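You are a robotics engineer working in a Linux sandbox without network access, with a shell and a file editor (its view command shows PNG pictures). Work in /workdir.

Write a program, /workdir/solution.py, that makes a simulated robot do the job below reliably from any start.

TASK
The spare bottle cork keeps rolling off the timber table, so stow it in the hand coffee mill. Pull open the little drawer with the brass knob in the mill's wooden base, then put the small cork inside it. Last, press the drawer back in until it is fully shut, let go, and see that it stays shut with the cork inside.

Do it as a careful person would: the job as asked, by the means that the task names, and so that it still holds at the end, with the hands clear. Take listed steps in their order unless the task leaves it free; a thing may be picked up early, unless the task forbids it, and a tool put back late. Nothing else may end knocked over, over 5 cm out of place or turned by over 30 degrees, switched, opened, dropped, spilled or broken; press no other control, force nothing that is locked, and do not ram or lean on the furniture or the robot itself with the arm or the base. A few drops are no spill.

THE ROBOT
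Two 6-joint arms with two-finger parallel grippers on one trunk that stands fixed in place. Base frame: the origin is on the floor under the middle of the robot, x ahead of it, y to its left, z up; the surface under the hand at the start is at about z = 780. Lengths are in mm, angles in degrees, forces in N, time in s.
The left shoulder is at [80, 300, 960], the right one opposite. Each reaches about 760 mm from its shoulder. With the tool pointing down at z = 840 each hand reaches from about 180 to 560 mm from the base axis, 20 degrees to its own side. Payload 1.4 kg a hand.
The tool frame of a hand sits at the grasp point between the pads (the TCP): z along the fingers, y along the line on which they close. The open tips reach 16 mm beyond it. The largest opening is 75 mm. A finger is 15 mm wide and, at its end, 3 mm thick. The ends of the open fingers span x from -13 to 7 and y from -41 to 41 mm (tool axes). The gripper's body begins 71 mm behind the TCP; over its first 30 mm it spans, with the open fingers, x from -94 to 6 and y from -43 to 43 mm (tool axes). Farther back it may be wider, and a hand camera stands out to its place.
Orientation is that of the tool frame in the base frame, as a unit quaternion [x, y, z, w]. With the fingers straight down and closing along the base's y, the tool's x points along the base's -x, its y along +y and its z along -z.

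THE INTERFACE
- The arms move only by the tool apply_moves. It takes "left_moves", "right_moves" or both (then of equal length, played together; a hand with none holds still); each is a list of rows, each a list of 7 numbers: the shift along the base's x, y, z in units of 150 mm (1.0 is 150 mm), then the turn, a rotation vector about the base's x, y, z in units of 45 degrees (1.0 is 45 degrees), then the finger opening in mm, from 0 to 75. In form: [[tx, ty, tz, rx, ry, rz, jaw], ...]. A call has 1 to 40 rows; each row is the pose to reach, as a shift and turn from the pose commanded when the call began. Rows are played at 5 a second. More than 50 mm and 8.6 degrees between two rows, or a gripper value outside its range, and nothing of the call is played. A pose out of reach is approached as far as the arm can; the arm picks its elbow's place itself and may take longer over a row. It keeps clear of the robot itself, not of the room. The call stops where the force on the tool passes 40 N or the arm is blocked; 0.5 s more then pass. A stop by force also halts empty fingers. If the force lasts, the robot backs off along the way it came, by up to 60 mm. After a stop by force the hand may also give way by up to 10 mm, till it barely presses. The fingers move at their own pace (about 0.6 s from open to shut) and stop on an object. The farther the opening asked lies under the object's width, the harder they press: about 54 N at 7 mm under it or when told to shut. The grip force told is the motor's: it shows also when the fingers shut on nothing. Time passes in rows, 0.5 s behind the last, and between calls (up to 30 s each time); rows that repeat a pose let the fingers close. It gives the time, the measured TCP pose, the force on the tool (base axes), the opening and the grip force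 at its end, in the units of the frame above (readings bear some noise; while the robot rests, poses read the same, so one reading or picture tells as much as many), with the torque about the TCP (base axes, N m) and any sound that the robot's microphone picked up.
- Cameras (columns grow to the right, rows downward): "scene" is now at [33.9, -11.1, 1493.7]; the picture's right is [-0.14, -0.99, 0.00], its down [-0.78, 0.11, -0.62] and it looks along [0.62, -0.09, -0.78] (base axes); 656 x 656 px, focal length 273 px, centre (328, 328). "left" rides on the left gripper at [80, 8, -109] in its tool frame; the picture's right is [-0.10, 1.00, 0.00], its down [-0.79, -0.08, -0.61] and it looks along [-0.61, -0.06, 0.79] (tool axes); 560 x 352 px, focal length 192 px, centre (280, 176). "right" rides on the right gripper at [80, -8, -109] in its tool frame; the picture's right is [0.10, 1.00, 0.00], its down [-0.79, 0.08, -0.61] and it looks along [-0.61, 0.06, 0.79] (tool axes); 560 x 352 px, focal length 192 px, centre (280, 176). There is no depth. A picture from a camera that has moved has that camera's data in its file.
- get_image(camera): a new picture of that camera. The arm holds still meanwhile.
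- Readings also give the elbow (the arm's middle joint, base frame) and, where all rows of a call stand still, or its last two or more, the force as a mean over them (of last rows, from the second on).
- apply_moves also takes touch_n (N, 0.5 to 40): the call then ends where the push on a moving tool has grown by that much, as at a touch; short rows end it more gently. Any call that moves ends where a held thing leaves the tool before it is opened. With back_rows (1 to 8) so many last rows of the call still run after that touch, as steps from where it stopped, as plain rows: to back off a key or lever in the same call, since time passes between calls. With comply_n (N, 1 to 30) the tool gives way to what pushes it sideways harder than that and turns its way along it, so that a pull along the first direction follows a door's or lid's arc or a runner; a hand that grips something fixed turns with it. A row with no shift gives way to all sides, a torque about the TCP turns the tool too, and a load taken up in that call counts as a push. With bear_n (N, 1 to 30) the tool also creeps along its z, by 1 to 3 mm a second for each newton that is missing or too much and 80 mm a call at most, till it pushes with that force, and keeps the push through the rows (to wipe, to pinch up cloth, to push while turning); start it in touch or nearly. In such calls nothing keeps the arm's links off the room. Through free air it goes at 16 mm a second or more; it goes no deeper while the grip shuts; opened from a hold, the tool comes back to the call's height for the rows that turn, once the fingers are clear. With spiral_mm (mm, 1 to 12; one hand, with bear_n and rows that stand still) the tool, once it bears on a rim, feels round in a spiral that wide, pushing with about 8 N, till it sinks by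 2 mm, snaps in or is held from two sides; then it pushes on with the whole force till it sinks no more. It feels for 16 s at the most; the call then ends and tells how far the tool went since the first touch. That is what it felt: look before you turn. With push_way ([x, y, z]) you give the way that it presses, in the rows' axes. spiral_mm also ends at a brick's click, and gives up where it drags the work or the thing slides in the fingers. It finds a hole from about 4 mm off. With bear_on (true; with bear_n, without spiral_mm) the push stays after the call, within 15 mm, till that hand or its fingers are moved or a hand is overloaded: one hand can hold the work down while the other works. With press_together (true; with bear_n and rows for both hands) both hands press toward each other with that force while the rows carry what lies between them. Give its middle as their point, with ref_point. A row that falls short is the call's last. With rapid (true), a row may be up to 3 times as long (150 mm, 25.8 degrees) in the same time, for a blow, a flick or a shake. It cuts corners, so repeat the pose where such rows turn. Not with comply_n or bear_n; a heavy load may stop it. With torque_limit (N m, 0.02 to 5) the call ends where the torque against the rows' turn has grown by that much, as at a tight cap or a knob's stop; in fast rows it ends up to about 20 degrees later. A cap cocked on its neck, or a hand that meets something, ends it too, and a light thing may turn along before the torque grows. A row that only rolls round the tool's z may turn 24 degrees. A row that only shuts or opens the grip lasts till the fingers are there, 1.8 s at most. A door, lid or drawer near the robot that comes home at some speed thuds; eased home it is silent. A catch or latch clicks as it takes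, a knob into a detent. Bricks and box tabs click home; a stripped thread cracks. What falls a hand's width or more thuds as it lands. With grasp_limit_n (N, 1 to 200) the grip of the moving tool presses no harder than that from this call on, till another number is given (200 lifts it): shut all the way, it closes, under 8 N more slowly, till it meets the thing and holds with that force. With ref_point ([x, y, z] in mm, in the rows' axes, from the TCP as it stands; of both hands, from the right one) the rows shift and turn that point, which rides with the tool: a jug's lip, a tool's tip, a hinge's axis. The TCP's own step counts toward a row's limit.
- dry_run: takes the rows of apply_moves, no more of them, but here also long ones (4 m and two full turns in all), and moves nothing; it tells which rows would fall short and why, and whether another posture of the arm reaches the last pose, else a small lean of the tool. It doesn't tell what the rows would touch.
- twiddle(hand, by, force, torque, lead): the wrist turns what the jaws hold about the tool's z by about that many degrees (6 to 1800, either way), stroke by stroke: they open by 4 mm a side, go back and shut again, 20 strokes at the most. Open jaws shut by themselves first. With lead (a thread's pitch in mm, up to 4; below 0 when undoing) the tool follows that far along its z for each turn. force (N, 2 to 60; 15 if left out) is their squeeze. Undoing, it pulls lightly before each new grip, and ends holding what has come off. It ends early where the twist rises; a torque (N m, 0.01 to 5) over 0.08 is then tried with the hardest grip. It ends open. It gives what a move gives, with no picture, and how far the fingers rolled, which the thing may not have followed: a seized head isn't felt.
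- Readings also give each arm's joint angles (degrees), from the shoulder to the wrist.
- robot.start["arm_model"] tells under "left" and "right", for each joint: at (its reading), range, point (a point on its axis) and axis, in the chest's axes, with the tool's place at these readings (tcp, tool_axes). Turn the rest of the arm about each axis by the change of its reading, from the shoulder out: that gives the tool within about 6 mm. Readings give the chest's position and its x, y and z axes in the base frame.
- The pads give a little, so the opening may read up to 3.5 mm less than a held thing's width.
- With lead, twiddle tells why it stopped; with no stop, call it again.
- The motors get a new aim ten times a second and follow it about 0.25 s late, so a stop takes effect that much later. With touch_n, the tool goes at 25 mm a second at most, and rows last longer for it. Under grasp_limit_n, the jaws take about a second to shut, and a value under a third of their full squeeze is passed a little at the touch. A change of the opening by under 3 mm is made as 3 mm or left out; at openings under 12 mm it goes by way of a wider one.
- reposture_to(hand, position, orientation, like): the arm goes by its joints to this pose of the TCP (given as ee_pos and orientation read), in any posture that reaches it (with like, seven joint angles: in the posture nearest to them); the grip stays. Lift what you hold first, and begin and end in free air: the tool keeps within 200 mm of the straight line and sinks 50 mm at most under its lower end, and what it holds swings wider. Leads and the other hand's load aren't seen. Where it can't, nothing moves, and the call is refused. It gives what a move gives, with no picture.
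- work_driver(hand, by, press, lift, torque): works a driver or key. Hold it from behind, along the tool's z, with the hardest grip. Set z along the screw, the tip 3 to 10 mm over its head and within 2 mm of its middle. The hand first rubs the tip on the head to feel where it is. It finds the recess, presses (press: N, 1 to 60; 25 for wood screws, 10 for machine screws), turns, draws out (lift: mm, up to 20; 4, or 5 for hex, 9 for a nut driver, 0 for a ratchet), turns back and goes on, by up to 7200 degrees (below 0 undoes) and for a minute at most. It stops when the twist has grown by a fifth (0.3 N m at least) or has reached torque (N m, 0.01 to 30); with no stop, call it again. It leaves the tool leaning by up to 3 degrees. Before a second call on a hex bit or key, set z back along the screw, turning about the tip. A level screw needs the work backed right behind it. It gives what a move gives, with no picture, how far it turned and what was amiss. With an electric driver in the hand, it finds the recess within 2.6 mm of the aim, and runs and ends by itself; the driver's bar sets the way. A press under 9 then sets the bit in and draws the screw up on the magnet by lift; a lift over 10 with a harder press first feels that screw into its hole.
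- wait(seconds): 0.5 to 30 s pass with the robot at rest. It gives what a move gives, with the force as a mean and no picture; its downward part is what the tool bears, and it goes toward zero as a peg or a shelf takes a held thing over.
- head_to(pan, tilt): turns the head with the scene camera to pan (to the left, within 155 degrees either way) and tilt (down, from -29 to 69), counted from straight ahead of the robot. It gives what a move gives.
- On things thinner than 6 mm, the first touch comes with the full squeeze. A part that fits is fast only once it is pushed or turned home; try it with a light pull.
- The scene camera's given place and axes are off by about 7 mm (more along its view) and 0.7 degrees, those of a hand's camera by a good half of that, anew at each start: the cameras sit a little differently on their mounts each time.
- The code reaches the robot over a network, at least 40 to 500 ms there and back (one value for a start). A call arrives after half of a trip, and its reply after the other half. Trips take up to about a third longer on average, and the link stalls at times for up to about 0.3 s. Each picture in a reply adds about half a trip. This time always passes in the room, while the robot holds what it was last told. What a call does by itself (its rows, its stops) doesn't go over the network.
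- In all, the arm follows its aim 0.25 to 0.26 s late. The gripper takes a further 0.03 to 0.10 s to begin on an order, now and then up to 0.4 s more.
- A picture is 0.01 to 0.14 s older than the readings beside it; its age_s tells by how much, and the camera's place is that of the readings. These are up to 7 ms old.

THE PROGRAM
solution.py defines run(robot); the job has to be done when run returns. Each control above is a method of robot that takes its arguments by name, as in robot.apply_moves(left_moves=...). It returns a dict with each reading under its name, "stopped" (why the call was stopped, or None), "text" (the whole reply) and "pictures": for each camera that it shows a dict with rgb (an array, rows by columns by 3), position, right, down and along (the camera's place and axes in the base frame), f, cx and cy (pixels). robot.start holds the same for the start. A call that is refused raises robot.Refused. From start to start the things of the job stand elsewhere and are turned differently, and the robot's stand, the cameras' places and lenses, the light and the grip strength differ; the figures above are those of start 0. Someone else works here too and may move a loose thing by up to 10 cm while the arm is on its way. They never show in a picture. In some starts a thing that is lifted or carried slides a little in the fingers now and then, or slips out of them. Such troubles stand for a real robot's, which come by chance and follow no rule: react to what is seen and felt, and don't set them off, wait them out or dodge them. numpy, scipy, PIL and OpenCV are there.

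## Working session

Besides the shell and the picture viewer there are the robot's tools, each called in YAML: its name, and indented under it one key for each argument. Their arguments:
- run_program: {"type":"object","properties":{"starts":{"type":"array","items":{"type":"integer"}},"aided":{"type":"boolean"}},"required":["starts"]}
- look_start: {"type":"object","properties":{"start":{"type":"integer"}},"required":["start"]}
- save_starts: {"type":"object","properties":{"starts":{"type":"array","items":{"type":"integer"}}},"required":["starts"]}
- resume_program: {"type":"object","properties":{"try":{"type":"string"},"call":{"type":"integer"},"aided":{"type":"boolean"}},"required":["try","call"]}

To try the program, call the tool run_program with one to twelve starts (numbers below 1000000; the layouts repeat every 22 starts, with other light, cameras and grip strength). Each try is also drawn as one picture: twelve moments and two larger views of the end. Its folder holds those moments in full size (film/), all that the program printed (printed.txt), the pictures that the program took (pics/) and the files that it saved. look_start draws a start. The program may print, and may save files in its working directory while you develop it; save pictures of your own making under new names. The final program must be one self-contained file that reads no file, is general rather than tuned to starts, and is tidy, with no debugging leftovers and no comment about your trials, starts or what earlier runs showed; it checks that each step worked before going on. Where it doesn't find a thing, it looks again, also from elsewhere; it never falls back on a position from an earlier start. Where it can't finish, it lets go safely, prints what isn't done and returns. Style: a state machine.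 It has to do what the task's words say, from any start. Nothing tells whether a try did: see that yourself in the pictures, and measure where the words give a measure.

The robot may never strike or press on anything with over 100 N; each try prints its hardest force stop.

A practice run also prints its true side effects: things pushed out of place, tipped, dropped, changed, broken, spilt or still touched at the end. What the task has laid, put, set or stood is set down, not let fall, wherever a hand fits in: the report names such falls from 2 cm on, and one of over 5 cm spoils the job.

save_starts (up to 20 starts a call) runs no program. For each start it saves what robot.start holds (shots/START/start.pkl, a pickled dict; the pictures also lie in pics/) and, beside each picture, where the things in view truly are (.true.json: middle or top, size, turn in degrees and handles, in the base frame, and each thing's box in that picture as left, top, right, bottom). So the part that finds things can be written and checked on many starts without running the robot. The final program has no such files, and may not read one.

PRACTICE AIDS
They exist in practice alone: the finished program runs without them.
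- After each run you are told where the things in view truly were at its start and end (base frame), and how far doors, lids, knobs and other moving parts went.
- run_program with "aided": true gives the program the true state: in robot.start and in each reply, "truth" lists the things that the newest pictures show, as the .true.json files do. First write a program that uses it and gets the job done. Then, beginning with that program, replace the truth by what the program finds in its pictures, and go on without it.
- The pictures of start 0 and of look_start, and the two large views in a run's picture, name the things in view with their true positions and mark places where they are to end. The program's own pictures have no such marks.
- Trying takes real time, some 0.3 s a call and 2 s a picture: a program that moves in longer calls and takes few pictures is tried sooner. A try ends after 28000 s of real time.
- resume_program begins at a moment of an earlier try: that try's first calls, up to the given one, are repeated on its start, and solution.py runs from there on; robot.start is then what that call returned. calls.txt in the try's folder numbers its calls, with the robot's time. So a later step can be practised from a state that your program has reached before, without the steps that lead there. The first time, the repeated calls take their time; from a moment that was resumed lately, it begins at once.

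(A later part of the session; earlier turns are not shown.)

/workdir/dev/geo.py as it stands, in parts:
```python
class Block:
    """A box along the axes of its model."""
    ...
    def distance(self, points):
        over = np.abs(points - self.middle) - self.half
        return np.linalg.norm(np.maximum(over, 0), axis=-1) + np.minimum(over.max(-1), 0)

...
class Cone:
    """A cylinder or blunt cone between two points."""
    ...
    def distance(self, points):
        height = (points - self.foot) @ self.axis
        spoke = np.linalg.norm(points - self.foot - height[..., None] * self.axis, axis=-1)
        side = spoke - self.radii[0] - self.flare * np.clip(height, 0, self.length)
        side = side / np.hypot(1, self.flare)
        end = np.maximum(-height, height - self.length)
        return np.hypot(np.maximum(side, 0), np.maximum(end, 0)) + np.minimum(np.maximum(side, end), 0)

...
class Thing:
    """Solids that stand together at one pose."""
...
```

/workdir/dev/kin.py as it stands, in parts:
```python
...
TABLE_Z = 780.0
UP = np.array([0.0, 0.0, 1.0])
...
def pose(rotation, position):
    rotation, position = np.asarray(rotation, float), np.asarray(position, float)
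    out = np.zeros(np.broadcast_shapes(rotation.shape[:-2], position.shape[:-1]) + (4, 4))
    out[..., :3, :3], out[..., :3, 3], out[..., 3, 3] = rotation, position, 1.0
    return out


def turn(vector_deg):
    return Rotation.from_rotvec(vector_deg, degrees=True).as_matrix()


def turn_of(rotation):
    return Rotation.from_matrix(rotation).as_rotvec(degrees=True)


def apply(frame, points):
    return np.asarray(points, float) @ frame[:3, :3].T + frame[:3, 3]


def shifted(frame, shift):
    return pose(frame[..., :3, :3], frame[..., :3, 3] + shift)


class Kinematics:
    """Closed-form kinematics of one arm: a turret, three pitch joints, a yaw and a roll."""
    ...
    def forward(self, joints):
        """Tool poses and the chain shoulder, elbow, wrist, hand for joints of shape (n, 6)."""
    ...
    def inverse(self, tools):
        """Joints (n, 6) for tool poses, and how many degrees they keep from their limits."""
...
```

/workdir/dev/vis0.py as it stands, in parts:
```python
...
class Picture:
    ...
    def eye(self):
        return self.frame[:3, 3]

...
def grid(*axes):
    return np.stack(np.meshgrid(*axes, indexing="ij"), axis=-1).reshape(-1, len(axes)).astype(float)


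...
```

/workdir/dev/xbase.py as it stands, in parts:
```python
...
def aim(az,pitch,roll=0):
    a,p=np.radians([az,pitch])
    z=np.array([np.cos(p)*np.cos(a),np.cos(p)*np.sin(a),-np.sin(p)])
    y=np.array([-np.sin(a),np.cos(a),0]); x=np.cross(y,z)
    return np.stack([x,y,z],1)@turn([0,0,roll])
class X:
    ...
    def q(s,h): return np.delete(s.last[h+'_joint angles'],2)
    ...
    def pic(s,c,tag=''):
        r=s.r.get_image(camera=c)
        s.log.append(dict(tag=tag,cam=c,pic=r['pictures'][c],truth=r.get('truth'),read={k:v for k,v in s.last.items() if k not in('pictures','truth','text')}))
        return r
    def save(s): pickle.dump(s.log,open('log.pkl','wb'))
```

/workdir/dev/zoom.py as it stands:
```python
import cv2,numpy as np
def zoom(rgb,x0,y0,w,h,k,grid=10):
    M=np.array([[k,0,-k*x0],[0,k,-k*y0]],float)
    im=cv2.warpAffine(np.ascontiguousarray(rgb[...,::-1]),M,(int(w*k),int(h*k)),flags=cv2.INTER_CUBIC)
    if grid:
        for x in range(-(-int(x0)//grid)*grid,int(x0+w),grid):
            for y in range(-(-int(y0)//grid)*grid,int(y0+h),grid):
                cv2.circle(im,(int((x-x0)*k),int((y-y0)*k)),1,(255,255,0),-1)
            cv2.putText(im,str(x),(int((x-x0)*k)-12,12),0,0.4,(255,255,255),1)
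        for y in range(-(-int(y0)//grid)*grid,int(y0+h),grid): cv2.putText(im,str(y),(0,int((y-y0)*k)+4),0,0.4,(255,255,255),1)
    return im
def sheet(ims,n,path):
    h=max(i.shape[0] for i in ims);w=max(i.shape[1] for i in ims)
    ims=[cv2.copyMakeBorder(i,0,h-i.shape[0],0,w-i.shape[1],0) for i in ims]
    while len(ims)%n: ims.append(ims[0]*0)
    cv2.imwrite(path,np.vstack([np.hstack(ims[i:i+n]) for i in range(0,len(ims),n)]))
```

View /workdir/dev/m1.png

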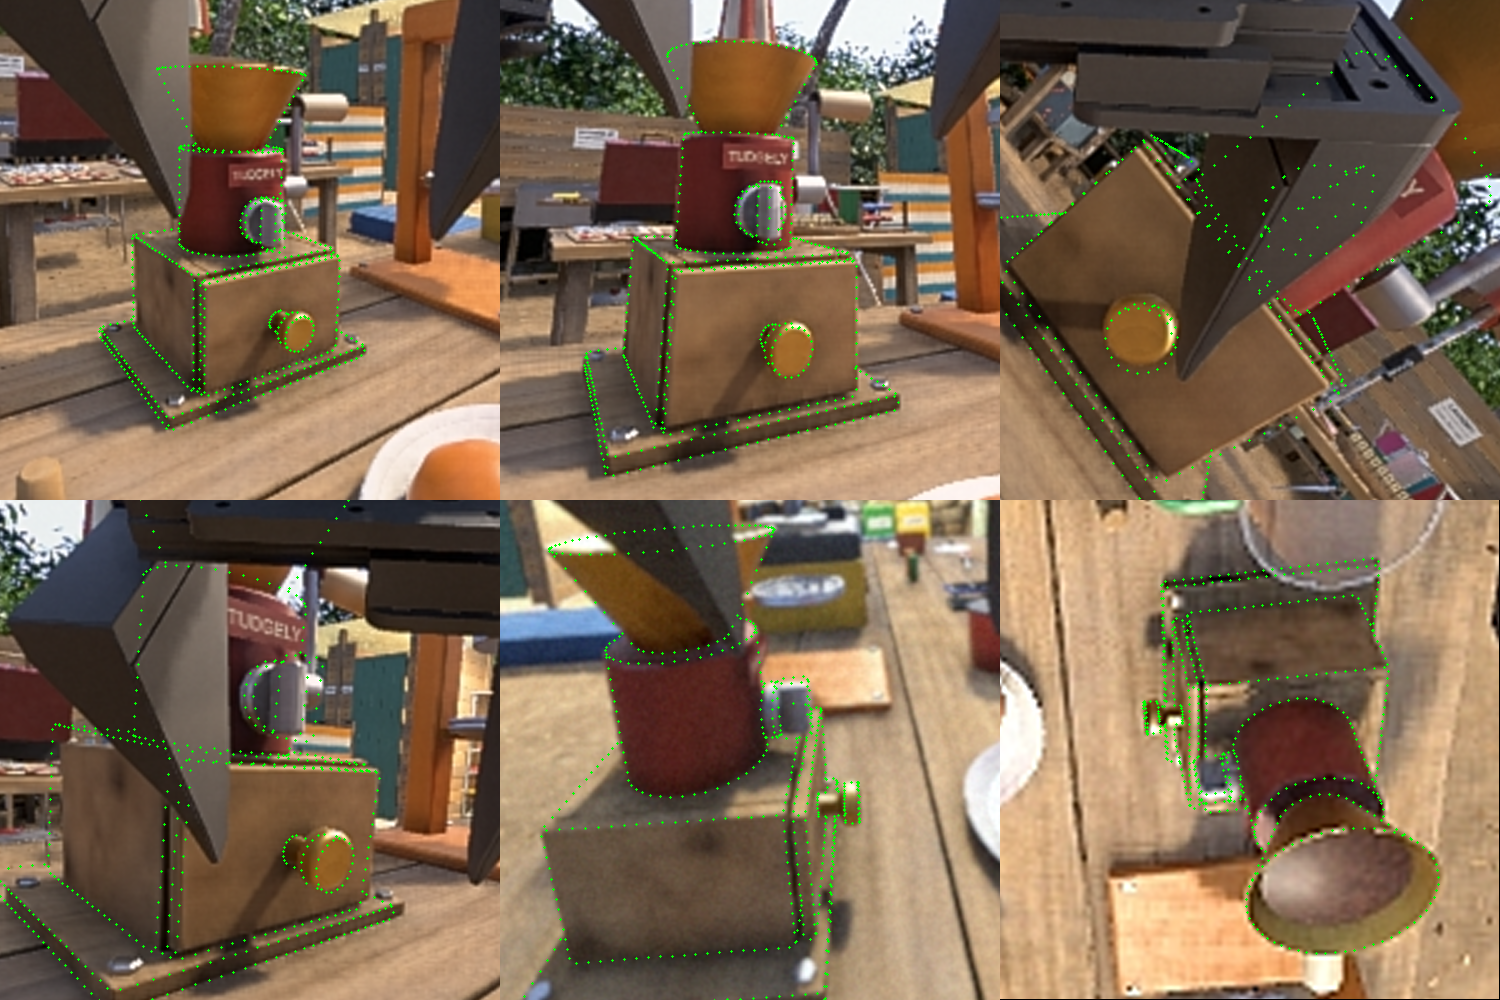

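```bash
cd /workdir && cat > dev/world0.py <<'E'


KNOB = np.array([91.0, 0.0, 48.0])


def drawer_solids(out):
    solids = [Block([62 + out, -57.5, 10], [70 + out, 57.5, 86]),
              Cone([70 + out, 0, 48], [86 + out, 0, 48], 6), Cone([86 + out, 0, 48], [95.5 + out, 0, 48], 11.8)]
    if out > 10:
        solids += [Block([60, -47, 12], [62 + out, 47, 18]),
                   Block([60, -47, 12], [62 + out, -42, 74]), Block([60, 42, 12], [62 + out, 47, 74])]
    return solids


MILL = [Block([-75, -84, 0], [76, 84, 8]), Block([-60, -60, 8], [60, 60, 89]),
        Cone([0, 0, 89], [0, 0, 165], 40.3), Cone([0, 0, 165], [0, 0, 223.5], 26, 56.5),
        Cone([42, 0, 116], [50, 0, 116], 16.3), Block([50, -4, 100], [69, 4, 132])]
CRANK = [Block([-14, 40, 116], [14, 120, 214])]
JUG = [Cone([0, 0, 0], [0, 0, 170], 50), Block([50, -8, 30], [100, 8, 155])]
MUG = [Cone([0, 0, 0], [0, 0, 80], 39), Block([39, -6, 15], [75, 6, 70])]
PLATE = [Cone([0, 0, 0], [0, 0, 19], 70, 100), Cone([0, 0, 19], [0, 0, 44], 80, 62)]
CORK = [Cone([0, 0, -15], [0, 0, 15], 11, 9)]


def hand_balls(gap):
    """Balls (x, y, z, radius) in the tool frame that fill the hand at a finger opening."""
    balls = [(80, 0, -109, 22), (88, 0, -120, 24)]
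    balls += [(x, 0, -128, 10) for x in (0, 20, 40, 60)]
    balls += [(-44, 0, z, 34) for z in (-115, -140, -167)]
    balls += [(x, y, -86, 19) for x in (-77, -44, -11) for y in (-28, 0, 28)]
    for side in (1, -1):
        for z, radius, xs in ((13, 3, (-9, -3, 4)), (2, 4, (-14, -5, 3)), (-12, 5, (-24, -11, 1)),
                              (-28, 7, (-38, -20, -3)), (-45, 10, (-58, -32, -7)), (-64, 13, (-80, -45, -10))):
            balls += [(x, side * (gap / 2 + radius), z, radius) for x in xs]
    return np.array(balls, float)


def arm_balls(kinematics, joints, gap):
    """Centres (n, m, 3) and radii (m) of balls that fill the arm at each set of joints."""
    tools, chain = kinematics.forward(joints)
    hand = hand_balls(gap)
    centres = [hand[:, :3] @ tools[:, :3, :3].transpose(0, 2, 1) + tools[:, None, :3, 3]]
    radii = [hand[:, 3]]
    for link, count, radius in ((0, 6, 45), (1, 7, 45), (2, 2, 42)):
        share = np.linspace(0, 1, count + 1)[1:, None]
        centres.append(chain[:, None, link] * (1 - share) + chain[:, None, link + 1] * share)
        radii.append(np.full(count, radius))
    return np.concatenate(centres, axis=1), np.concatenate(radii)


def room_left(things, centres, radii):
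    free = np.min([centres[..., 2] - TABLE_Z] + [thing.distance(centres) for thing in things], axis=0)
    return (free - radii).min(-1)
E
cat > dev/truthw.py <<'E'

def millframe(things):
    t=[t for t in things if 'drawer' in t['name'] and 'handles' in t][0]
    a=np.array(t['axis']); h=np.array(t['handles'][0])-a*(91+t['now']); h[2]=780
    return pose(np.stack([a,np.cross(UP,a),UP],1),h)
def truth_world(things):
    W=[]; cork=None
    for t in things:
        if 'centre' not in t: continue
        c=np.array([*t['centre'][:2],780.]); R=turn([0,0,t.get('yaw',0)])
        if t['name']=='juice jug': R=R@turn([0,0,180]); W.append(Thing(JUG,pose(R,c-25*R[:,0])))
        if t['name']=='enamel mug': W.append(Thing(MUG,pose(R,c-18*R[:,0])))
        if t['name']=='enamel plate': W.append(Thing(PLATE,pose(R,c)))
        if t['name']=='cork': cork=np.array(t['centre'])
    return millframe(things),W,cork
E
cat > dev/t3.py <<'E'
import pickle,sys,json,time,os
for f in ('kin','geo','vis0','world0','truthw'): exec(open(f'dev/{f}.py').read())
np.set_printoptions(precision=1,suppress=True,linewidth=190)
for s in [0,45,2,3,4,6,9,10,14,16,18,19,21]:
    st=pickle.load(open(f'shots/{s}/start.pkl','rb'))
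    th=sum([json.load(open(f'shots/{s}/pics/000_{c}.true.json'))['things'] for c in ['scene']],[])
    M,W,cork=truth_world(th)
    # orientation: around = angle of the hand round the knob axis (0 = from above, + toward -Y), lean from the panel plane, flip, skew
    G=grid(np.arange(-180,180,5),np.arange(0,86,5),[0,180],[-15,0,15])
    ar,le=np.radians(G[:,0]),np.radians(G[:,1])
    rad=np.stack([0*ar,-np.sin(ar),np.cos(ar)],1)
    z=-(np.cos(le)[:,None]*rad+np.sin(le)[:,None]*[1,0,0]); y=np.cross([1,0,0],rad); R=np.stack([np.cross(y,z),y,z],-1)
    R=M[:3,:3]@R@turn(np.outer(G[:,2]+G[:,3],UP))
    for side in('left','right'):
        k=Kinematics(side,st); sp=np.full(len(G),99.); cl=sp.copy()
        for out,back in((0,0),(85,0),(0,40),(85,40)):
            T=pose(R,apply(M,KNOB+[out,0,0])-back*R[:,:,2]); q,s_=k.inverse(T); sp=np.minimum(sp,s_); ok=sp>4
            if not ok.any(): break
            c,r=arm_balls(k,q[ok],50); far=np.r_[hand_balls(50)[:,2]<-20,np.ones(15,bool)]
            cl[ok]=np.minimum(cl[ok],room_left(W+[Thing(MILL+CRANK+drawer_solids(out)[:1],M)],c[:,far],r[far]))
        for sk in (0,1):
          for fl in (0,180):
            m=ok&((G[:,3]==0)|sk).astype(bool)&(G[:,2]==fl)
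            if m.any():
                i=np.argmax(np.where(m,cl,-99))
                if cl[i]>3: print(s,side,G[i],'clear',cl[i].round(),'spare',sp[i].round(),k.inverse(pose(R[i],apply(M,KNOB)))[0][0],'x.axis',(R[i,:,0]@M[:3,0]).round(2),'n>12',(m&(cl>12)).sum())
E
python3 dev/t3.py
```

```text
0 left [ 55.   0. 180.   0.] clear 10.0 spare 12.0 [ 33.3  58.3  75.8  -4.2 116.7 -69.3] x.axis -1.0 n>12 0
0 left [ 55.   0. 180.   0.] clear 10.0 spare 12.0 [ 33.3  58.3  75.8  -4.2 116.7 -69.3] x.axis -1.0 n>12 0
0 right [ 50.   5. 180.   0.] clear 8.0 spare 4.0 [ 34.   61.9  65.5   5.8 110.7 112.6] x.axis -1.0 n>12 0
0 right [ 40.  45.   0. -15.] clear 9.0 spare 30.0 [ 30.2  61.5  67.8  -3.4  67.5 -80.4] x.axis 0.68 n>12 0
0 right [ 45.   0. 180. -15.] clear 8.0 spare 14.0 [ 34.5  67.7  47.3  25.5 113.6 100.9] x.axis -0.97 n>12 0
45 left [ 50.  20. 180.   0.] clear 25.0 spare 5.0 [ 35.1  57.2  75.4  14.3 133.9 -59.1] x.axis -0.94 n>12 19
45 left [ 50.  20. 180.   0.] clear 25.0 spare 5.0 [ 35.1  57.2  75.4  14.3 133.9 -59.1] x.axis -0.94 n>12 41
45 right [35. 50.  0.  0.] clear 11.0 spare 35.0 [ 35.2  59.9  68.7  -3.3  65.6 -58.8] x.axis 0.64 n>12 0
45 right [ 50.  20. 180.   0.] clear 25.0 spare 4.0 [ 37.1  58.2  77.9  -8.4  99.3 113.1] x.axis -0.94 n>12 15
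45 right [ 40.  50.   0. -15.] clear 13.0 spare 36.0 [ 36.2  58.4  76.8 -13.2  68.1 -75.8] x.axis 0.62 n>12 2
45 right [ 50.  20. 180.   0.] clear 25.0 spare 4.0 [ 37.1  58.2  77.9  -8.4  99.3 113.1] x.axis -0.94 n>12 66
2 left [ 45.  20. 180.   0.] clear 26.0 spare 23.0 [ 29.7  52.2  82.7  13.5 128.8 -63.3] x.axis -0.94 n>12 28
2 left [ 45.  20. 180.   0.] clear 26.0 spare 23.0 [ 29.7  52.2  82.7  13.5 128.8 -63.3] x.axis -0.94 n>12 72
2 right [60. 55.  0.  0.] clear 12.0 spare 40.0 [ 40.6  66.2  74.2 -32.9  72.6 -70.1] x.axis 0.57 n>12 1
2 right [ 55.  20. 180.   0.] clear 22.0 spare 4.0 [ 41.8  64.9  67.6  -8.6 104.9 113.3] x.axis -0.94 n>12 11
2 right [ 50.  60.   0. -15.] clear 17.0 spare 35.0 [ 38.6  66.3  72.1 -27.4  64.1 -78.5] x.axis 0.48 n>12 15
2 right [ 35.  35. 180. -15.] clear 26.0 spare 12.0 [ 35.3  72.2  46.1  14.8  78.6 103.8] x.axis -0.79 n>12 62
3 left [ 45.  15. 180.   0.] clear 24.0 spare 7.0 [ 26.   58.1  70.5  15.1 122.2 -68.5] x.axis -0.97 n>12 17
3 left [ 45.  15. 180.   0.] clear 24.0 spare 7.0 [ 26.   58.1  70.5  15.1 122.2 -68.5] x.axis -0.97 n>12 36
3 right [50. 50.  0.  0.] clear 11.0 spare 10.0 [ 37.9  76.6  43.5  -4.4  72.4 -65.5] x.axis 0.64 n>12 0
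3 right [ 55.  15. 180.   0.] clear 24.0 spare 4.0 [ 39.8  77.5  40.1   8.  107.9 112.7] x.axis -0.97 n>12 7
3 right [ 45.  50.   0. -15.] clear 12.0 spare 8.0 [ 37.7  77.   41.7   0.   70.9 -77.7] x.axis 0.62 n>12 1
3 right [ 55.  15. 180.   0.] clear 24.0 spare 4.0 [ 39.8  77.5  40.1   8.  107.9 112.7] x.axis -0.97 n>12 17
4 left [ 45.   5. 180.   0.] clear 17.0 spare 27.0 [ 23.6  52.2  80.8   6.1 111.2 -72.3] x.axis -1.0 n>12 7
4 left [ 45.   5. 180.   0.] clear 17.0 spare 27.0 [ 23.6  52.2  80.8   6.1 111.2 -72.3] x.axis -1.0 n>12 7
4 right [ 60.  10. 180.   0.] clear 5.0 spare 5.0 [ 41.7  77.4  42.6   3.2 115.9 111.7] x.axis -0.98 n>12 0
4 right [ 50.  45.   0. -15.] clear 7.0 spare 11.0 [ 39.6  76.2  44.7  -3.3  78.5 -80.3] x.axis 0.68 n>12 0
4 right [ 65.   5. 180. -15.] clear 7.0 spare 5.0 [ 43.2  79.3  39.2   1.8 123.7  95.4] x.axis -0.96 n>12 0
6 left [ 50.  20. 180.   0.] clear 25.0 spare 5.0 [ 27.4  60.2  70.6  10.7 129.4 -67.5] x.axis -0.94 n>12 18
6 left [ 50.  20. 180.   0.] clear 25.0 spare 5.0 [ 27.4  60.2  70.6  10.7 129.4 -67.5] x.axis -0.94 n>12 38
6 right [60. 55.  0.  0.] clear 15.0 spare 20.0 [ 37.3  75.6  53.8 -21.6  69.5 -71.1] x.axis 0.57 n>12 4
6 right [ 55.  15. 180.   0.] clear 24.0 spare 4.0 [ 39.8  77.5  40.1   8.  107.9 112.7] x.axis -0.97 n>12 15
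6 right [ 50.  60.   0. -15.] clear 19.0 spare 16.0 [ 35.5  76.6  49.9 -15.   61.2 -79.8] x.axis 0.48 n>12 12
6 right [ 55.  15. 180.   0.] clear 24.0 spare 4.0 [ 39.8  77.5  40.1   8.  107.9 112.7] x.axis -0.97 n>12 36
9 left [ 55.   0. 180.   0.] clear 14.0 spare 12.0 [ 33.3  58.3  75.9  -4.2 116.8 -69.3] x.axis -1.0 n>12 1
9 left [ 55.   0. 180.   0.] clear 14.0 spare 12.0 [ 33.3  58.3  75.9  -4.2 116.8 -69.3] x.axis -1.0 n>12 1
9 right [60. 55.  0.  0.] clear 14.0 spare 39.0 [ 28.5  63.   80.6 -34.5  61.1 -74.2] x.axis 0.57 n>12 8
9 right [ 30.  30. 180.   0.] clear 29.0 spare 6.0 [ 25.   70.7  45.9  24.6  74.3 112.4] x.axis -0.87 n>12 45
9 right [ 50.  60.   0. -15.] clear 19.0 spare 27.0 [ 26.6  63.6  76.9 -26.8  52.9 -83.8] x.axis 0.48 n>12 25
9 right [ 30.  30. 180.   0.] clear 29.0 spare 6.0 [ 25.   70.7  45.9  24.6  74.3 112.4] x.axis -0.87 n>12 104
10 right [ 0. 55.  0.  0.] clear 17.0 spare 8.0 [-84.3  33.7 105.7  32.6  35.4 -80.1] x.axis 0.57 n>12 10
10 right [ 25.  30. 180.   0.] clear 31.0 spare 23.0 [-85.2  25.5 128.4  -1.3  62.1  94.9] x.axis -0.87 n>12 88
10 right [ 0. 55.  0.  0.] clear 17.0 spare 8.0 [-84.3  33.7 105.7  32.6  35.4 -80.1] x.axis 0.57 n>12 17
10 right [ 25.  30. 180.   0.] clear 31.0 spare 23.0 [-85.2  25.5 128.4  -1.3  62.1  94.9] x.axis -0.87 n>12 251
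14 left [ 50.  15. 180.   0.] clear 24.0 spare 18.0 [ 26.4  56.8  76.7   5.1 124.1 -69.8] x.axis -0.97 n>12 18
14 left [ 50.  15. 180.   0.] clear 24.0 spare 18.0 [ 26.4  56.8  76.7   5.1 124.1 -69.8] x.axis -0.97 n>12 37
14 right [50. 50.  0.  0.] clear 11.0 spare 10.0 [ 37.9  76.7  43.3  -4.3  72.4 -65.5] x.axis 0.64 n>12 0
14 right [ 55.  15. 180.   0.] clear 24.0 spare 4.0 [ 39.8  77.6  39.9   8.1 108.  112.7] x.axis -0.97 n>12 8
14 right [ 45.  50.   0. -15.] clear 12.0 spare 8.0 [ 37.8  77.1  41.5   0.1  70.9 -77.7] x.axis 0.62 n>12 1
14 right [ 55.  15. 180.   0.] clear 24.0 spare 4.0 [ 39.8  77.6  39.9   8.1 108.  112.7] x.axis -0.97 n>12 17
16 left [ 35.  25. 180.   0.] clear 28.0 spare 16.0 [ 24.4  53.9  75.8  28.4 126.8 -65. ] x.axis -0.91 n>12 37
16 left [ 35.  25. 180.   0.] clear 28.0 spare 16.0 [ 24.4  53.9  75.8  28.4 126.8 -65. ] x.axis -0.91 n>12 92
16 right [45. 50.  0.  0.] clear 11.0 spare 7.0 [ 44.2  76.4  41.2   0.3  76.6 -59.5] x.axis 0.64 n>12 0
16 right [ 60.  20. 180.   0.] clear 17.0 spare 5.0 [ 45.9  74.2  51.8  -6.  110.3 112.5] x.axis -0.94 n>12 3
16 right [ 40.  50.   0. -15.] clear 13.0 spare 6.0 [ 44.1  76.9  39.3   4.5  74.8 -71.5] x.axis 0.62 n>12 2
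16 right [ 50.  25. 180. -15.] clear 21.0 spare 5.0 [ 43.2  77.2  38.5  10.5  99.6 101.5] x.axis -0.88 n>12 16
18 left [ 50.  10. 180.   0.] clear 22.0 spare 4.0 [ 30.3  59.1  71.    8.2 122.1 -67.5] x.axis -0.98 n>12 8
18 left [ 50.  10. 180.   0.] clear 22.0 spare 4.0 [ 30.3  59.1  71.    8.2 122.1 -67.5] x.axis -0.98 n>12 12
18 right [40. 50.  0.  0.] clear 11.0 spare 17.0 [ 32.8  69.9  51.1   1.8  65.2 -62.8] x.axis 0.64 n>12 0
18 right [ 40.  25. 180.   0.] clear 28.0 spare 4.0 [ 31.6  72.2  45.2  16.6  86.9 113.7] x.axis -0.91 n>12 23
18 right [ 40.  50.   0. -15.] clear 13.0 spare 22.0 [ 33.2  68.5  56.   -1.7  65.5 -77.6] x.axis 0.62 n>12 2
18 right [ 40.  25. 180.   0.] clear 28.0 spare 4.0 [ 31.6  72.2  45.2  16.6  86.9 113.7] x.axis -0.91 n>12 49
19 left [ 35.  25. 180.   0.] clear 29.0 spare 16.0 [ 24.4  53.9  75.9  28.3 126.8 -65. ] x.axis -0.91 n>12 38
19 left [ 35.  25. 180.   0.] clear 29.0 spare 16.0 [ 24.4  53.9  75.9  28.3 126.8 -65. ] x.axis -0.91 n>12 105
19 right [60. 55.  0.  0.] clear 12.0 spare 23.0 [ 44.4  74.2  57.1 -24.1  76.3 -68.9] x.axis 0.57 n>12 0
19 right [ 60.  20. 180.   0.] clear 18.0 spare 5.0 [ 45.9  74.3  51.7  -6.  110.3 112.5] x.axis -0.94 n>12 5
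19 right [ 50.  60.   0. -15.] clear 17.0 spare 21.0 [ 42.5  74.4  55.1 -19.1  67.7 -77. ] x.axis 0.48 n>12 9
19 right [ 50.  30. 180. -15.] clear 24.0 spare 8.0 [ 41.9  76.6  41.9   5.4  94.1 100.5] x.axis -0.84 n>12 28
21 left [ 40.  20. 180.   0.] clear 26.0 spare 8.0 [ 21.6  58.4  68.4  22.  122.7 -70.5] x.axis -0.94 n>12 28
21 left [ 40.  20. 180.   0.] clear 26.0 spare 8.0 [ 21.6  58.4  68.4  22.  122.7 -70.5] x.axis -0.94 n>12 68
```

```bash
cd /workdir && cat > dev/xplan.py <<'E'

RNG=np.random.default_rng(0)
def route(kin,things,q0,q1,gap,margin=45):
    def rate(vias):
        n=len(vias); knots=np.concatenate([np.tile(q0,(n,1,1)),vias,np.tile(q1,(n,1,1))],1)
        t=np.linspace(0,1,9)[1:,None]
        Q=(knots[:,:-1,None]*(1-t)+knots[:,1:,None]*t).reshape(n,-1,6); Q=np.concatenate([knots[:,:1],Q],1)
        c,r=arm_balls(kin,Q.reshape(-1,6),gap); room=room_left(things,c,r).reshape(n,-1)
        ds=np.linalg.norm(np.diff(c.reshape(n,Q.shape[1],-1,3),axis=1),axis=-1).max(-1)
        low=np.minimum(room[:,1:],room[:,:-1])-ds/4
        return (ds*(1+(np.maximum(margin-low,0)/8)**2)).sum(1),room.min(1)
    lo,hi=kin.limits[:,0]+3,kin.limits[:,1]-3; lo[2]=36
    best=np.array([q0+(q1-q0)/3,q0+(q1-q0)*2/3]); bc,br=(a[0] for a in rate(best[None]))
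    if br<margin:
      for s in (20,12,8,5,3):
        v=best+RNG.normal(0,s,(50,2,6)); v[:20]=best+RNG.normal(0,s/4,(20,2,6)); v[:20,:,1]-=RNG.uniform(0,2*s,(20,2)); v=np.clip(v,lo,hi); c,r=rate(v); i=c.argmin()
        if c[i]<bc: best,bc,br=v[i],c[i],r[i]
    return [q0,*best,q1],br
class Y(X):
    def __init__(s,robot):
        super().__init__(robot); s.cmd={h:s.T(h) for h in s.k}; s.moves=[]
    def play(s,h,Ts,**kw):
        for i in range(0,len(Ts),40):
            T0=s.cmd[h]; before=s.q(h)
            rows=[[*map(float,(T[:3,3]-T0[:3,3])/150),*map(float,turn_of(T[:3,:3]@T0[:3,:3].T)/45),s.jaw[h]] for T in Ts[i:i+40]]
            s.last=s.r.apply_moves(**{h+'_moves':rows},**kw); s.cmd[h]=Ts[i:i+40][-1]
            s.moves.append(dict(h=h,path=s.k[h].inverse(np.array([T0]+Ts[i:i+40]))[0],cmd=s.cmd[h],read={k:v for k,v in s.last.items() if k not in('pictures',)}))
            if s.last['stopped']: print('STOP',s.last['stopped']); s.cmd[h]=s.T(h); break
    def line(s,h,T,step=20,hold=0,**kw):
        T0=s.cmd[h]; rv=turn_of(T[:3,:3]@T0[:3,:3].T); d=T[:3,3]-T0[:3,3]
        n=int(max(np.linalg.norm(d)/step,np.linalg.norm(rv)/5))+1
        s.play(h,[pose(turn(rv*t)@T0[:3,:3],T0[:3,3]+d*t) for t in list(np.arange(1,n+1)/n)+[1]*hold],**kw)
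    def go(s,h,T,things,need=22):
        k=s.k[h]; knots,room=route(k,things,k.inverse(s.cmd[h])[0][0],k.inverse(T)[0][0],75)
        if room<need: print('no route',room); return False
        Ts=[]
        for a,b in zip(knots[:-1],knots[1:]):
            F=k.forward(np.linspace(a,b,11))[0]
            n=int(max(np.linalg.norm(np.diff(F[:,:3,3],axis=0),axis=1).max()*10/30,np.linalg.norm(turn_of(F[1:,:3,:3]@F[:-1,:3,:3].transpose(0,2,1)),axis=1).max()*10/7))+1
            Ts+=list(k.forward(np.linspace(a,b,n+1)[1:])[0])
        s.play(h,Ts+[Ts[-1]]); return True
E
cat > dev/x2.py <<'E'

def run(robot):
    x=Y(robot); th=robot.start['truth']; M,W,cork=truth_world(th)
    rng=np.random.default_rng(int(robot.start['pictures']['scene']['f']*10))
    for h in('left','right'):
        x.line(h,shifted(x.cmd[h],[0,0,120]))
    x.pic('scene')
    things=W+[Thing(MILL+CRANK+drawer_solids(0),M),Thing(CORK,pose(np.eye(3),cork))]
    for h in('left','right'):
        k=x.k[h]; home=x.cmd[h]
        for j in range(9):
            n=3000
            if j<5:
                ar,le=np.radians(rng.uniform(20,60,n)),np.radians(rng.uniform(0,35,n))
                rad=np.stack([0*ar,-np.sin(ar),np.cos(ar)],1)
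                z=-(np.cos(le)[:,None]*rad+np.sin(le)[:,None]*[1,0,0]); y=np.cross([1,0,0],rad); R=M[:3,:3]@np.stack([np.cross(y,z),y,z],-1)@turn([0,0,180])
                P=apply(M,KNOB+np.outer(rng.uniform(30,130,n),[1,0,0]))-R[:,:,2]*rng.uniform(0,[140,100,70,50,40][j],(n,1))
            else:
                R=np.array([aim(a,p) for a,p in zip(rng.uniform(-60,60,n),rng.uniform(48,75,n))])
                tg=cork if j>6 else apply(M,[110,0,90])
                P=tg+np.outer(rng.uniform(10,60,n),UP)-R[:,:,2]*rng.uniform(0,70,(n,1))
            T=pose(R,P); q,sp=k.inverse(T); ok=np.flatnonzero(sp>5)[:300]
            if not len(ok): continue
            ok=ok[room_left(things,*arm_balls(k,q[ok],75))>30]
            if not len(ok): continue
            x.jaw[h]=[75,50,50,50,50,0,25,75,50][j]
            if x.go(h,T[ok[0]],things): x.pic(h,'knob' if j<5 else 'cork' if j>6 else 'drawer')
        x.go(h,home,things,0)
    x.save(); pickle.dump(x.moves,open('moves.pkl','wb'))
E
cd dev; cat kin.py geo.py vis0.py world0.py truthw.py xbase.py xplan.py x2.py > ../solution.py; cd ..; python3 -c "import solution"
```

```text
(no output)
```

run_program:
  starts: [0,3,9,12,17,20]
  aided: true

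```text
start 0: the program ran to its end; ended at 50 s after 23 calls; force stops 0; side effects: none; picture: runs/006_start0/film.png
truly, at the start (base frame, mm): coffee mill drawer middle [630.0, 120.0, 818.0], slid to 0.0 (shut 0.0, open 85.0); cork middle [471.0, 43.0, 795.0], turned -64.0 degrees; enamel mug middle [451.0, -226.0, 820.0], turned -104.0 degrees; juice jug middle [390.0, 128.0, 865.0], turned 90.0 degrees; enamel mug middle [336.0, -83.0, 820.0], turned -126.0 degrees; orange half middle [633.0, -158.0, 804.0], turned 0.0 degrees; coffee mill grind screw middle [630.0, 97.0, 896.0], turned to -0.0 degrees (shut 0.0, open 120.0); enamel plate middle [655.0, -120.0, 789.0], turned 0.0 degrees; orange half middle [633.0, -82.0, 804.0], turned 0.0 degrees; coffee mill crank middle [709.0, 150.0, 957.0], turned to -0.0 degrees (shut 0.0, open 360.0); orange half middle [699.0, -120.0, 804.0], turned 0.0 degrees
truly, at the end (base frame, mm): coffee mill drawer middle [630.0, 120.0, 818.0], slid to 0.0 (shut 0.0, open 85.0); cork middle [471.0, 43.0, 795.0], turned -64.0 degrees; enamel mug middle [451.0, -226.0, 820.0], turned -104.0 degrees; juice jug middle [390.0, 128.0, 865.0], turned 90.0 degrees; enamel mug middle [336.0, -83.0, 820.0], turned -126.0 degrees; orange half middle [633.0, -158.0, 804.0], turned 0.0 degrees; coffee mill grind screw middle [630.0, 97.0, 896.0], turned to -0.0 degrees (shut 0.0, open 120.0); coffee mill crank middle [709.0, 150.0, 957.0], turned to -0.0 degrees (shut 0.0, open 360.0); orange half middle [633.0, -82.0, 804.0], turned 0.0 degrees; enamel plate middle [655.0, -120.0, 789.0], turned 0.0 degrees; orange half middle [699.0, -120.0, 804.0], turned 0.0 degrees
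truly, parts that move: coffee mill drawer slides from 0 (shut) to 85 (open) mm: 0 at the start, 0 to 0 on the way, 0 at the end; coffee mill grind screw turns from 0 (shut) to 120 (open) degrees: -0 at the start, -0 to -0 on the way, -0 at the end; coffee mill crank turns from 0 (shut) to 360 (open) degrees: -0 at the start, -0 to -0 on the way, -0 at the end; citrus press ram slides from 0 (shut) to 60 (open) mm: -0 at the start, -0 to -0 on the way, -0 at the end

start 3: the program ran to its end; ended at 74 s after 33 calls; force stops 0; side effects: none; picture: runs/006_start3/film.png
truly, at the start (base frame, mm): coffee mill drawer middle [630.0, 220.0, 818.0], slid to 0.0 (shut 0.0, open 85.0); cork middle [587.0, -15.0, 795.0], turned 154.0 degrees; coffee mill drawer top [630.0, 242.0, 798.0], turned 0.0 degrees; juice jug middle [390.0, 228.0, 865.0], turned 90.0 degrees; enamel mug middle [526.0, -161.0, 820.0], turned -104.0 degrees; enamel mug middle [411.0, -18.0, 820.0], turned -126.0 degrees; coffee mill grind screw middle [630.0, 197.0, 896.0], turned to -0.0 degrees (shut 0.0, open 120.0); coffee mill crank middle [709.0, 250.0, 957.0], turned to -0.0 degrees (shut 0.0, open 360.0); orange half middle [708.0, -93.0, 804.0], turned 0.0 degrees; enamel plate middle [730.0, -55.0, 789.0], turned 0.0 degrees; orange half middle [708.0, -17.0, 804.0], turned 0.0 degrees
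truly, at the end (base frame, mm): coffee mill drawer middle [630.0, 220.0, 818.0], slid to 0.0 (shut 0.0, open 85.0); cork middle [587.0, -15.0, 795.0], turned 154.0 degrees; juice jug middle [390.0, 228.0, 865.0], turned 90.0 degrees; enamel mug middle [526.0, -161.0, 820.0], turned -104.0 degrees; coffee mill grind screw middle [630.0, 197.0, 896.0], turned to -0.0 degrees (shut 0.0, open 120.0); enamel mug middle [411.0, -18.0, 820.0], turned -126.0 degrees; coffee mill crank middle [709.0, 250.0, 957.0], turned to -0.0 degrees (shut 0.0, open 360.0); orange half middle [708.0, -93.0, 804.0], turned 0.0 degrees
truly, parts that move: coffee mill drawer slides from 0 (shut) to 85 (open) mm: 0 at the start, 0 to 0 on the way, 0 at the end; coffee mill grind screw turns from 0 (shut) to 120 (open) degrees: -0 at the start, -0 to -0 on the way, -0 at the end; coffee mill crank turns from 0 (shut) to 360 (open) degrees: -0 at the start, -0 to -0 on the way, -0 at the end; citrus press ram slides from 0 (shut) to 60 (open) mm: -0 at the start, -0 to -0 on the way, -0 at the end

start 9: the program ran to its end; ended at 61 s after 33 calls; force stops 0; side effects: none; picture: runs/006_start9/film.png
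truly, at the start (base frame, mm): coffee mill drawer middle [630.0, 120.0, 818.0], slid to 0.0 (shut 0.0, open 85.0); cork middle [510.0, -73.0, 795.0], turned 131.0 degrees; enamel mug middle [411.0, -252.0, 820.0], turned -126.0 degrees; juice jug middle [390.0, 128.0, 865.0], turned 90.0 degrees; enamel mug middle [526.0, -395.0, 820.0], turned -104.0 degrees; coffee mill grind screw middle [630.0, 97.0, 896.0], turned to -0.0 degrees (shut 0.0, open 120.0); orange half middle [708.0, -327.0, 804.0], turned 0.0 degrees; orange half middle [708.0, -251.0, 804.0], turned 0.0 degrees; enamel plate middle [730.0, -289.0, 789.0], turned 0.0 degrees; coffee mill crank middle [709.0, 150.0, 957.0], turned to -0.0 degrees (shut 0.0, open 360.0); orange half middle [774.0, -289.0, 804.0], turned 0.0 degrees
truly, at the end (base frame, mm): coffee mill drawer middle [630.0, 120.0, 818.0], slid to 0.0 (shut 0.0, open 85.0); cork middle [510.0, -73.0, 795.0], turned 131.0 degrees; enamel mug middle [411.0, -252.0, 820.0], turned -126.0 degrees; juice jug middle [390.0, 128.0, 865.0], turned 90.0 degrees; enamel mug middle [526.0, -395.0, 820.0], turned -104.0 degrees; coffee mill grind screw middle [630.0, 97.0, 896.0], turned to -0.0 degrees (shut 0.0, open 120.0); coffee mill crank middle [709.0, 150.0, 957.0], turned to -0.0 degrees (shut 0.0, open 360.0); orange half middle [708.0, -327.0, 804.0], turned 0.0 degrees; orange half middle [708.0, -251.0, 804.0], turned 0.0 degrees; enamel plate middle [730.0, -289.0, 789.0], turned 0.0 degrees; orange half middle [774.0, -289.0, 804.0], turned 0.0 degrees
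truly, parts that move: coffee mill drawer slides from 0 (shut) to 85 (open) mm: 0 at the start, 0 to 0 on the way, 0 at the end; coffee mill grind screw turns from 0 (shut) to 120 (open) degrees: -0 at the start, -0 to -0 on the way, -0 at the end; coffee mill crank turns from 0 (shut) to 360 (open) degrees: -0 at the start, -0 to -0 on the way, -0 at the end; citrus press ram slides from 0 (shut) to 60 (open) mm: -0 at the start, -0 to -0 on the way, -0 at the end

start 12: the program ran to its end; ended at 66 s after 37 calls; force stops 0; side effects: none; picture: runs/006_start12/film.png
truly, at the start (base frame, mm): coffee mill drawer middle [580.0, 170.0, 818.0], slid to 0.0 (shut 0.0, open 85.0); cork middle [549.0, -57.0, 795.0], turned -56.0 degrees; coffee mill drawer top [580.0, 192.0, 798.0], turned 0.0 degrees; juice jug middle [340.0, 178.0, 865.0], turned 90.0 degrees; enamel mug middle [476.0, -243.0, 820.0], turned -104.0 degrees; enamel mug middle [361.0, -100.0, 820.0], turned -126.0 degrees; coffee mill grind screw middle [580.0, 147.0, 896.0], turned to -0.0 degrees (shut 0.0, open 120.0); coffee mill crank middle [659.0, 200.0, 957.0], turned to -0.0 degrees (shut 0.0, open 360.0); orange half middle [658.0, -175.0, 804.0], turned 0.0 degrees; orange half middle [658.0, -99.0, 804.0], turned 0.0 degrees; enamel plate middle [680.0, -137.0, 789.0], turned 0.0 degrees; orange half middle [724.0, -137.0, 804.0], turned 0.0 degrees
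truly, at the end (base frame, mm): coffee mill drawer middle [580.0, 170.0, 818.0], slid to 0.0 (shut 0.0, open 85.0); cork middle [549.0, -57.0, 795.0], turned -56.0 degrees; juice jug middle [340.0, 178.0, 865.0], turned 90.0 degrees; enamel mug middle [476.0, -243.0, 820.0], turned -104.0 degrees; coffee mill grind screw middle [580.0, 147.0, 896.0], turned to -0.0 degrees (shut 0.0, open 120.0); enamel mug middle [361.0, -100.0, 820.0], turned -126.0 degrees; coffee mill crank middle [659.0, 200.0, 957.0], turned to -0.0 degrees (shut 0.0, open 360.0); orange half middle [658.0, -175.0, 804.0], turned 0.0 degrees; orange half middle [658.0, -99.0, 804.0], turned 0.0 degrees; enamel plate middle [680.0, -137.0, 789.0], turned 0.0 degrees; orange half middle [724.0, -137.0, 804.0], turned 0.0 degrees
truly, parts that move: coffee mill drawer slides from 0 (shut) to 85 (open) mm: 0 at the start, 0 to 0 on the way, 0 at the end; coffee mill grind screw turns from 0 (shut) to 120 (open) degrees: -0 at the start, -0 to -0 on the way, -0 at the end; coffee mill crank turns from 0 (shut) to 360 (open) degrees: -0 at the start, -0 to -0 on the way, -0 at the end; citrus press ram slides from 0 (shut) to 60 (open) mm: -0 at the start, -0 to -0 on the way, -0 at the end

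start 17: the program ran to its end; ended at 67 s after 33 calls; force stops 0; side effects: none; picture: runs/006_start17/film.png
truly, at the start (base frame, mm): coffee mill drawer middle [630.0, 220.0, 818.0], slid to 0.0 (shut 0.0, open 85.0); cork middle [531.0, 62.0, 795.0], turned -16.0 degrees; coffee mill drawer top [630.0, 242.0, 798.0], turned 0.0 degrees; enamel mug middle [526.0, -297.0, 820.0], turned -104.0 degrees; juice jug middle [390.0, 228.0, 865.0], turned 90.0 degrees; enamel mug middle [411.0, -154.0, 820.0], turned -126.0 degrees; orange half middle [708.0, -229.0, 804.0], turned 0.0 degrees; coffee mill grind screw middle [630.0, 197.0, 896.0], turned to -0.0 degrees (shut 0.0, open 120.0); orange half middle [708.0, -153.0, 804.0], turned 0.0 degrees; enamel plate middle [730.0, -191.0, 789.0], turned 0.0 degrees; coffee mill crank middle [709.0, 250.0, 957.0], turned to -0.0 degrees (shut 0.0, open 360.0); orange half middle [774.0, -191.0, 804.0], turned 0.0 degrees
truly, at the end (base frame, mm): coffee mill drawer middle [630.0, 220.0, 818.0], slid to 0.0 (shut 0.0, open 85.0); cork middle [531.0, 62.0, 795.0], turned -16.0 degrees; juice jug middle [390.0, 228.0, 865.0], turned 90.0 degrees; enamel mug middle [526.0, -297.0, 820.0], turned -104.0 degrees; enamel mug middle [411.0, -154.0, 820.0], turned -126.0 degrees; coffee mill grind screw middle [630.0, 197.0, 896.0], turned to -0.0 degrees (shut 0.0, open 120.0); coffee mill crank middle [709.0, 250.0, 957.0], turned to -0.0 degrees (shut 0.0, open 360.0); orange half middle [708.0, -229.0, 804.0], turned 0.0 degrees; orange half middle [708.0, -153.0, 804.0], turned 0.0 degrees; enamel plate middle [730.0, -191.0, 789.0], turned 0.0 degrees; orange half middle [774.0,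 -191.0, 804.0], turned 0.0 degrees
truly, parts that move: coffee mill drawer slides from 0 (shut) to 85 (open) mm: 0 at the start, 0 to 0 on the way, 0 at the end; coffee mill grind screw turns from 0 (shut) to 120 (open) degrees: -0 at the start, -0 to -0 on the way, -0 at the end; coffee mill crank turns from 0 (shut) to 360 (open) degrees: -0 at the start, -0 to -0 on the way, -0 at the end; citrus press ram slides from 0 (shut) to 60 (open) mm: -0 at the start, -0 to -0 on the way, -0 at the end

start 20: the program ran to its end; ended at 65 s after 33 calls; force stops 0; side effects: none; picture: runs/006_start20/film.png
truly, at the start (base frame, mm): coffee mill drawer middle [630.0, 220.0, 818.0], slid to 0.0 (shut 0.0, open 85.0); cork middle [553.0, 79.0, 795.0], turned 169.0 degrees; coffee mill drawer top [630.0, 242.0, 798.0], turned 0.0 degrees; juice jug middle [390.0, 228.0, 865.0], turned 90.0 degrees; enamel mug middle [526.0, -188.0, 820.0], turned -104.0 degrees; enamel mug middle [411.0, -45.0, 820.0], turned -126.0 degrees; coffee mill grind screw middle [630.0, 197.0, 896.0], turned to -0.0 degrees (shut 0.0, open 120.0); orange half middle [708.0, -120.0, 804.0], turned 0.0 degrees; coffee mill crank middle [709.0, 250.0, 957.0], turned to -0.0 degrees (shut 0.0, open 360.0); enamel plate middle [730.0, -82.0, 789.0], turned 0.0 degrees; orange half middle [708.0, -44.0, 804.0], turned 0.0 degrees; orange half middle [774.0, -82.0, 804.0], turned 0.0 degrees
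truly, at the end (base frame, mm): coffee mill drawer middle [630.0, 220.0, 818.0], slid to 0.0 (shut 0.0, open 85.0); cork middle [553.0, 79.0, 795.0], turned 169.0 degrees; juice jug middle [390.0, 228.0, 865.0], turned 90.0 degrees; enamel mug middle [526.0, -188.0, 820.0], turned -104.0 degrees; enamel mug middle [411.0, -45.0, 820.0], turned -126.0 degrees; coffee mill grind screw middle [630.0, 197.0, 896.0], turned to -0.0 degrees (shut 0.0, open 120.0); coffee mill crank middle [709.0, 250.0, 957.0], turned to -0.0 degrees (shut 0.0, open 360.0); orange half middle [708.0, -120.0, 804.0], turned 0.0 degrees; orange half middle [708.0, -44.0, 804.0], turned 0.0 degrees
truly, parts that move: coffee mill drawer slides from 0 (shut) to 85 (open) mm: 0 at the start, 0 to 0 on the way, 0 at the end; coffee mill grind screw turns from 0 (shut) to 120 (open) degrees: -0 at the start, -0 to -0 on the way, -0 at the end; coffee mill crank turns from 0 (shut) to 360 (open) degrees: -0 at the start, -0 to -0 on the way, -0 at the end; citrus press ram slides from 0 (shut) to 60 (open) mm: -0 at the start, -0 to -0 on the way, -0 at the end
```

```bash
cd /workdir && cat runs/006_*/printed.txt | head; python3 - <<'E'
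import pickle,sys,glob
sys.path.insert(0,'dev')
from zoom import *
for d in sorted(glob.glob('runs/006_*')):
    L=pickle.load(open(d+'/log.pkl','rb'))
    print(d,' '.join(f"{i}{l['cam'][0]}{l['tag'][:1]}{int(l['read'].get(l['cam']+'_finger_gap',0))}" for i,l in enumerate(L)))
L=pickle.load(open('runs/005_start0/log.pkl','rb'))
im=(255*(L[12]['pic']['rgb']/255)**0.6).astype(np.uint8)
cv2.imwrite('dev/m1.png',zoom(im,100,140,320,212,4.5))
E
```

```text
runs/006_start0 0s0 1lk75 2lk50 3lk50 4lk50 5rk75 6rk50 7rk50 8rk50 9rk50
runs/006_start12 0s0 1lk75 2lk50 3lk50 4lk50 5lk50 6lc75 7lc50 8rk75 9rk50 10rk50 11rk50 12rk50 13rd0 14rd25 15rc75 16rc50
runs/006_start17 0s0 1lk75 2lk50 3lk50 4lk50 5lk50 6lc75 7lc50 8rk75 9rk50 10rk50 11rk50 12rk50 13rc75 14rc50
runs/006_start20 0s0 1lk75 2lk50 3lk50 4lk50 5lk50 6lc75 7lc50 8rk75 9rk50 10rk50 11rk50 12rk50 13rc75 14rc50
runs/006_start3 0s0 1lk75 2lk50 3lk50 4lk50 5lk50 6lc75 7lc50 8rk75 9rk50 10rk50 11rk50 12rk50 13rc75 14rc50
runs/006_start9 0s0 1lk74 2lk50 3lk50 4lk50 5lk50 6lc74 7lc50 8rk74 9rk50 10rk50 11rk50 12rk50 13rc74 14rc50
```

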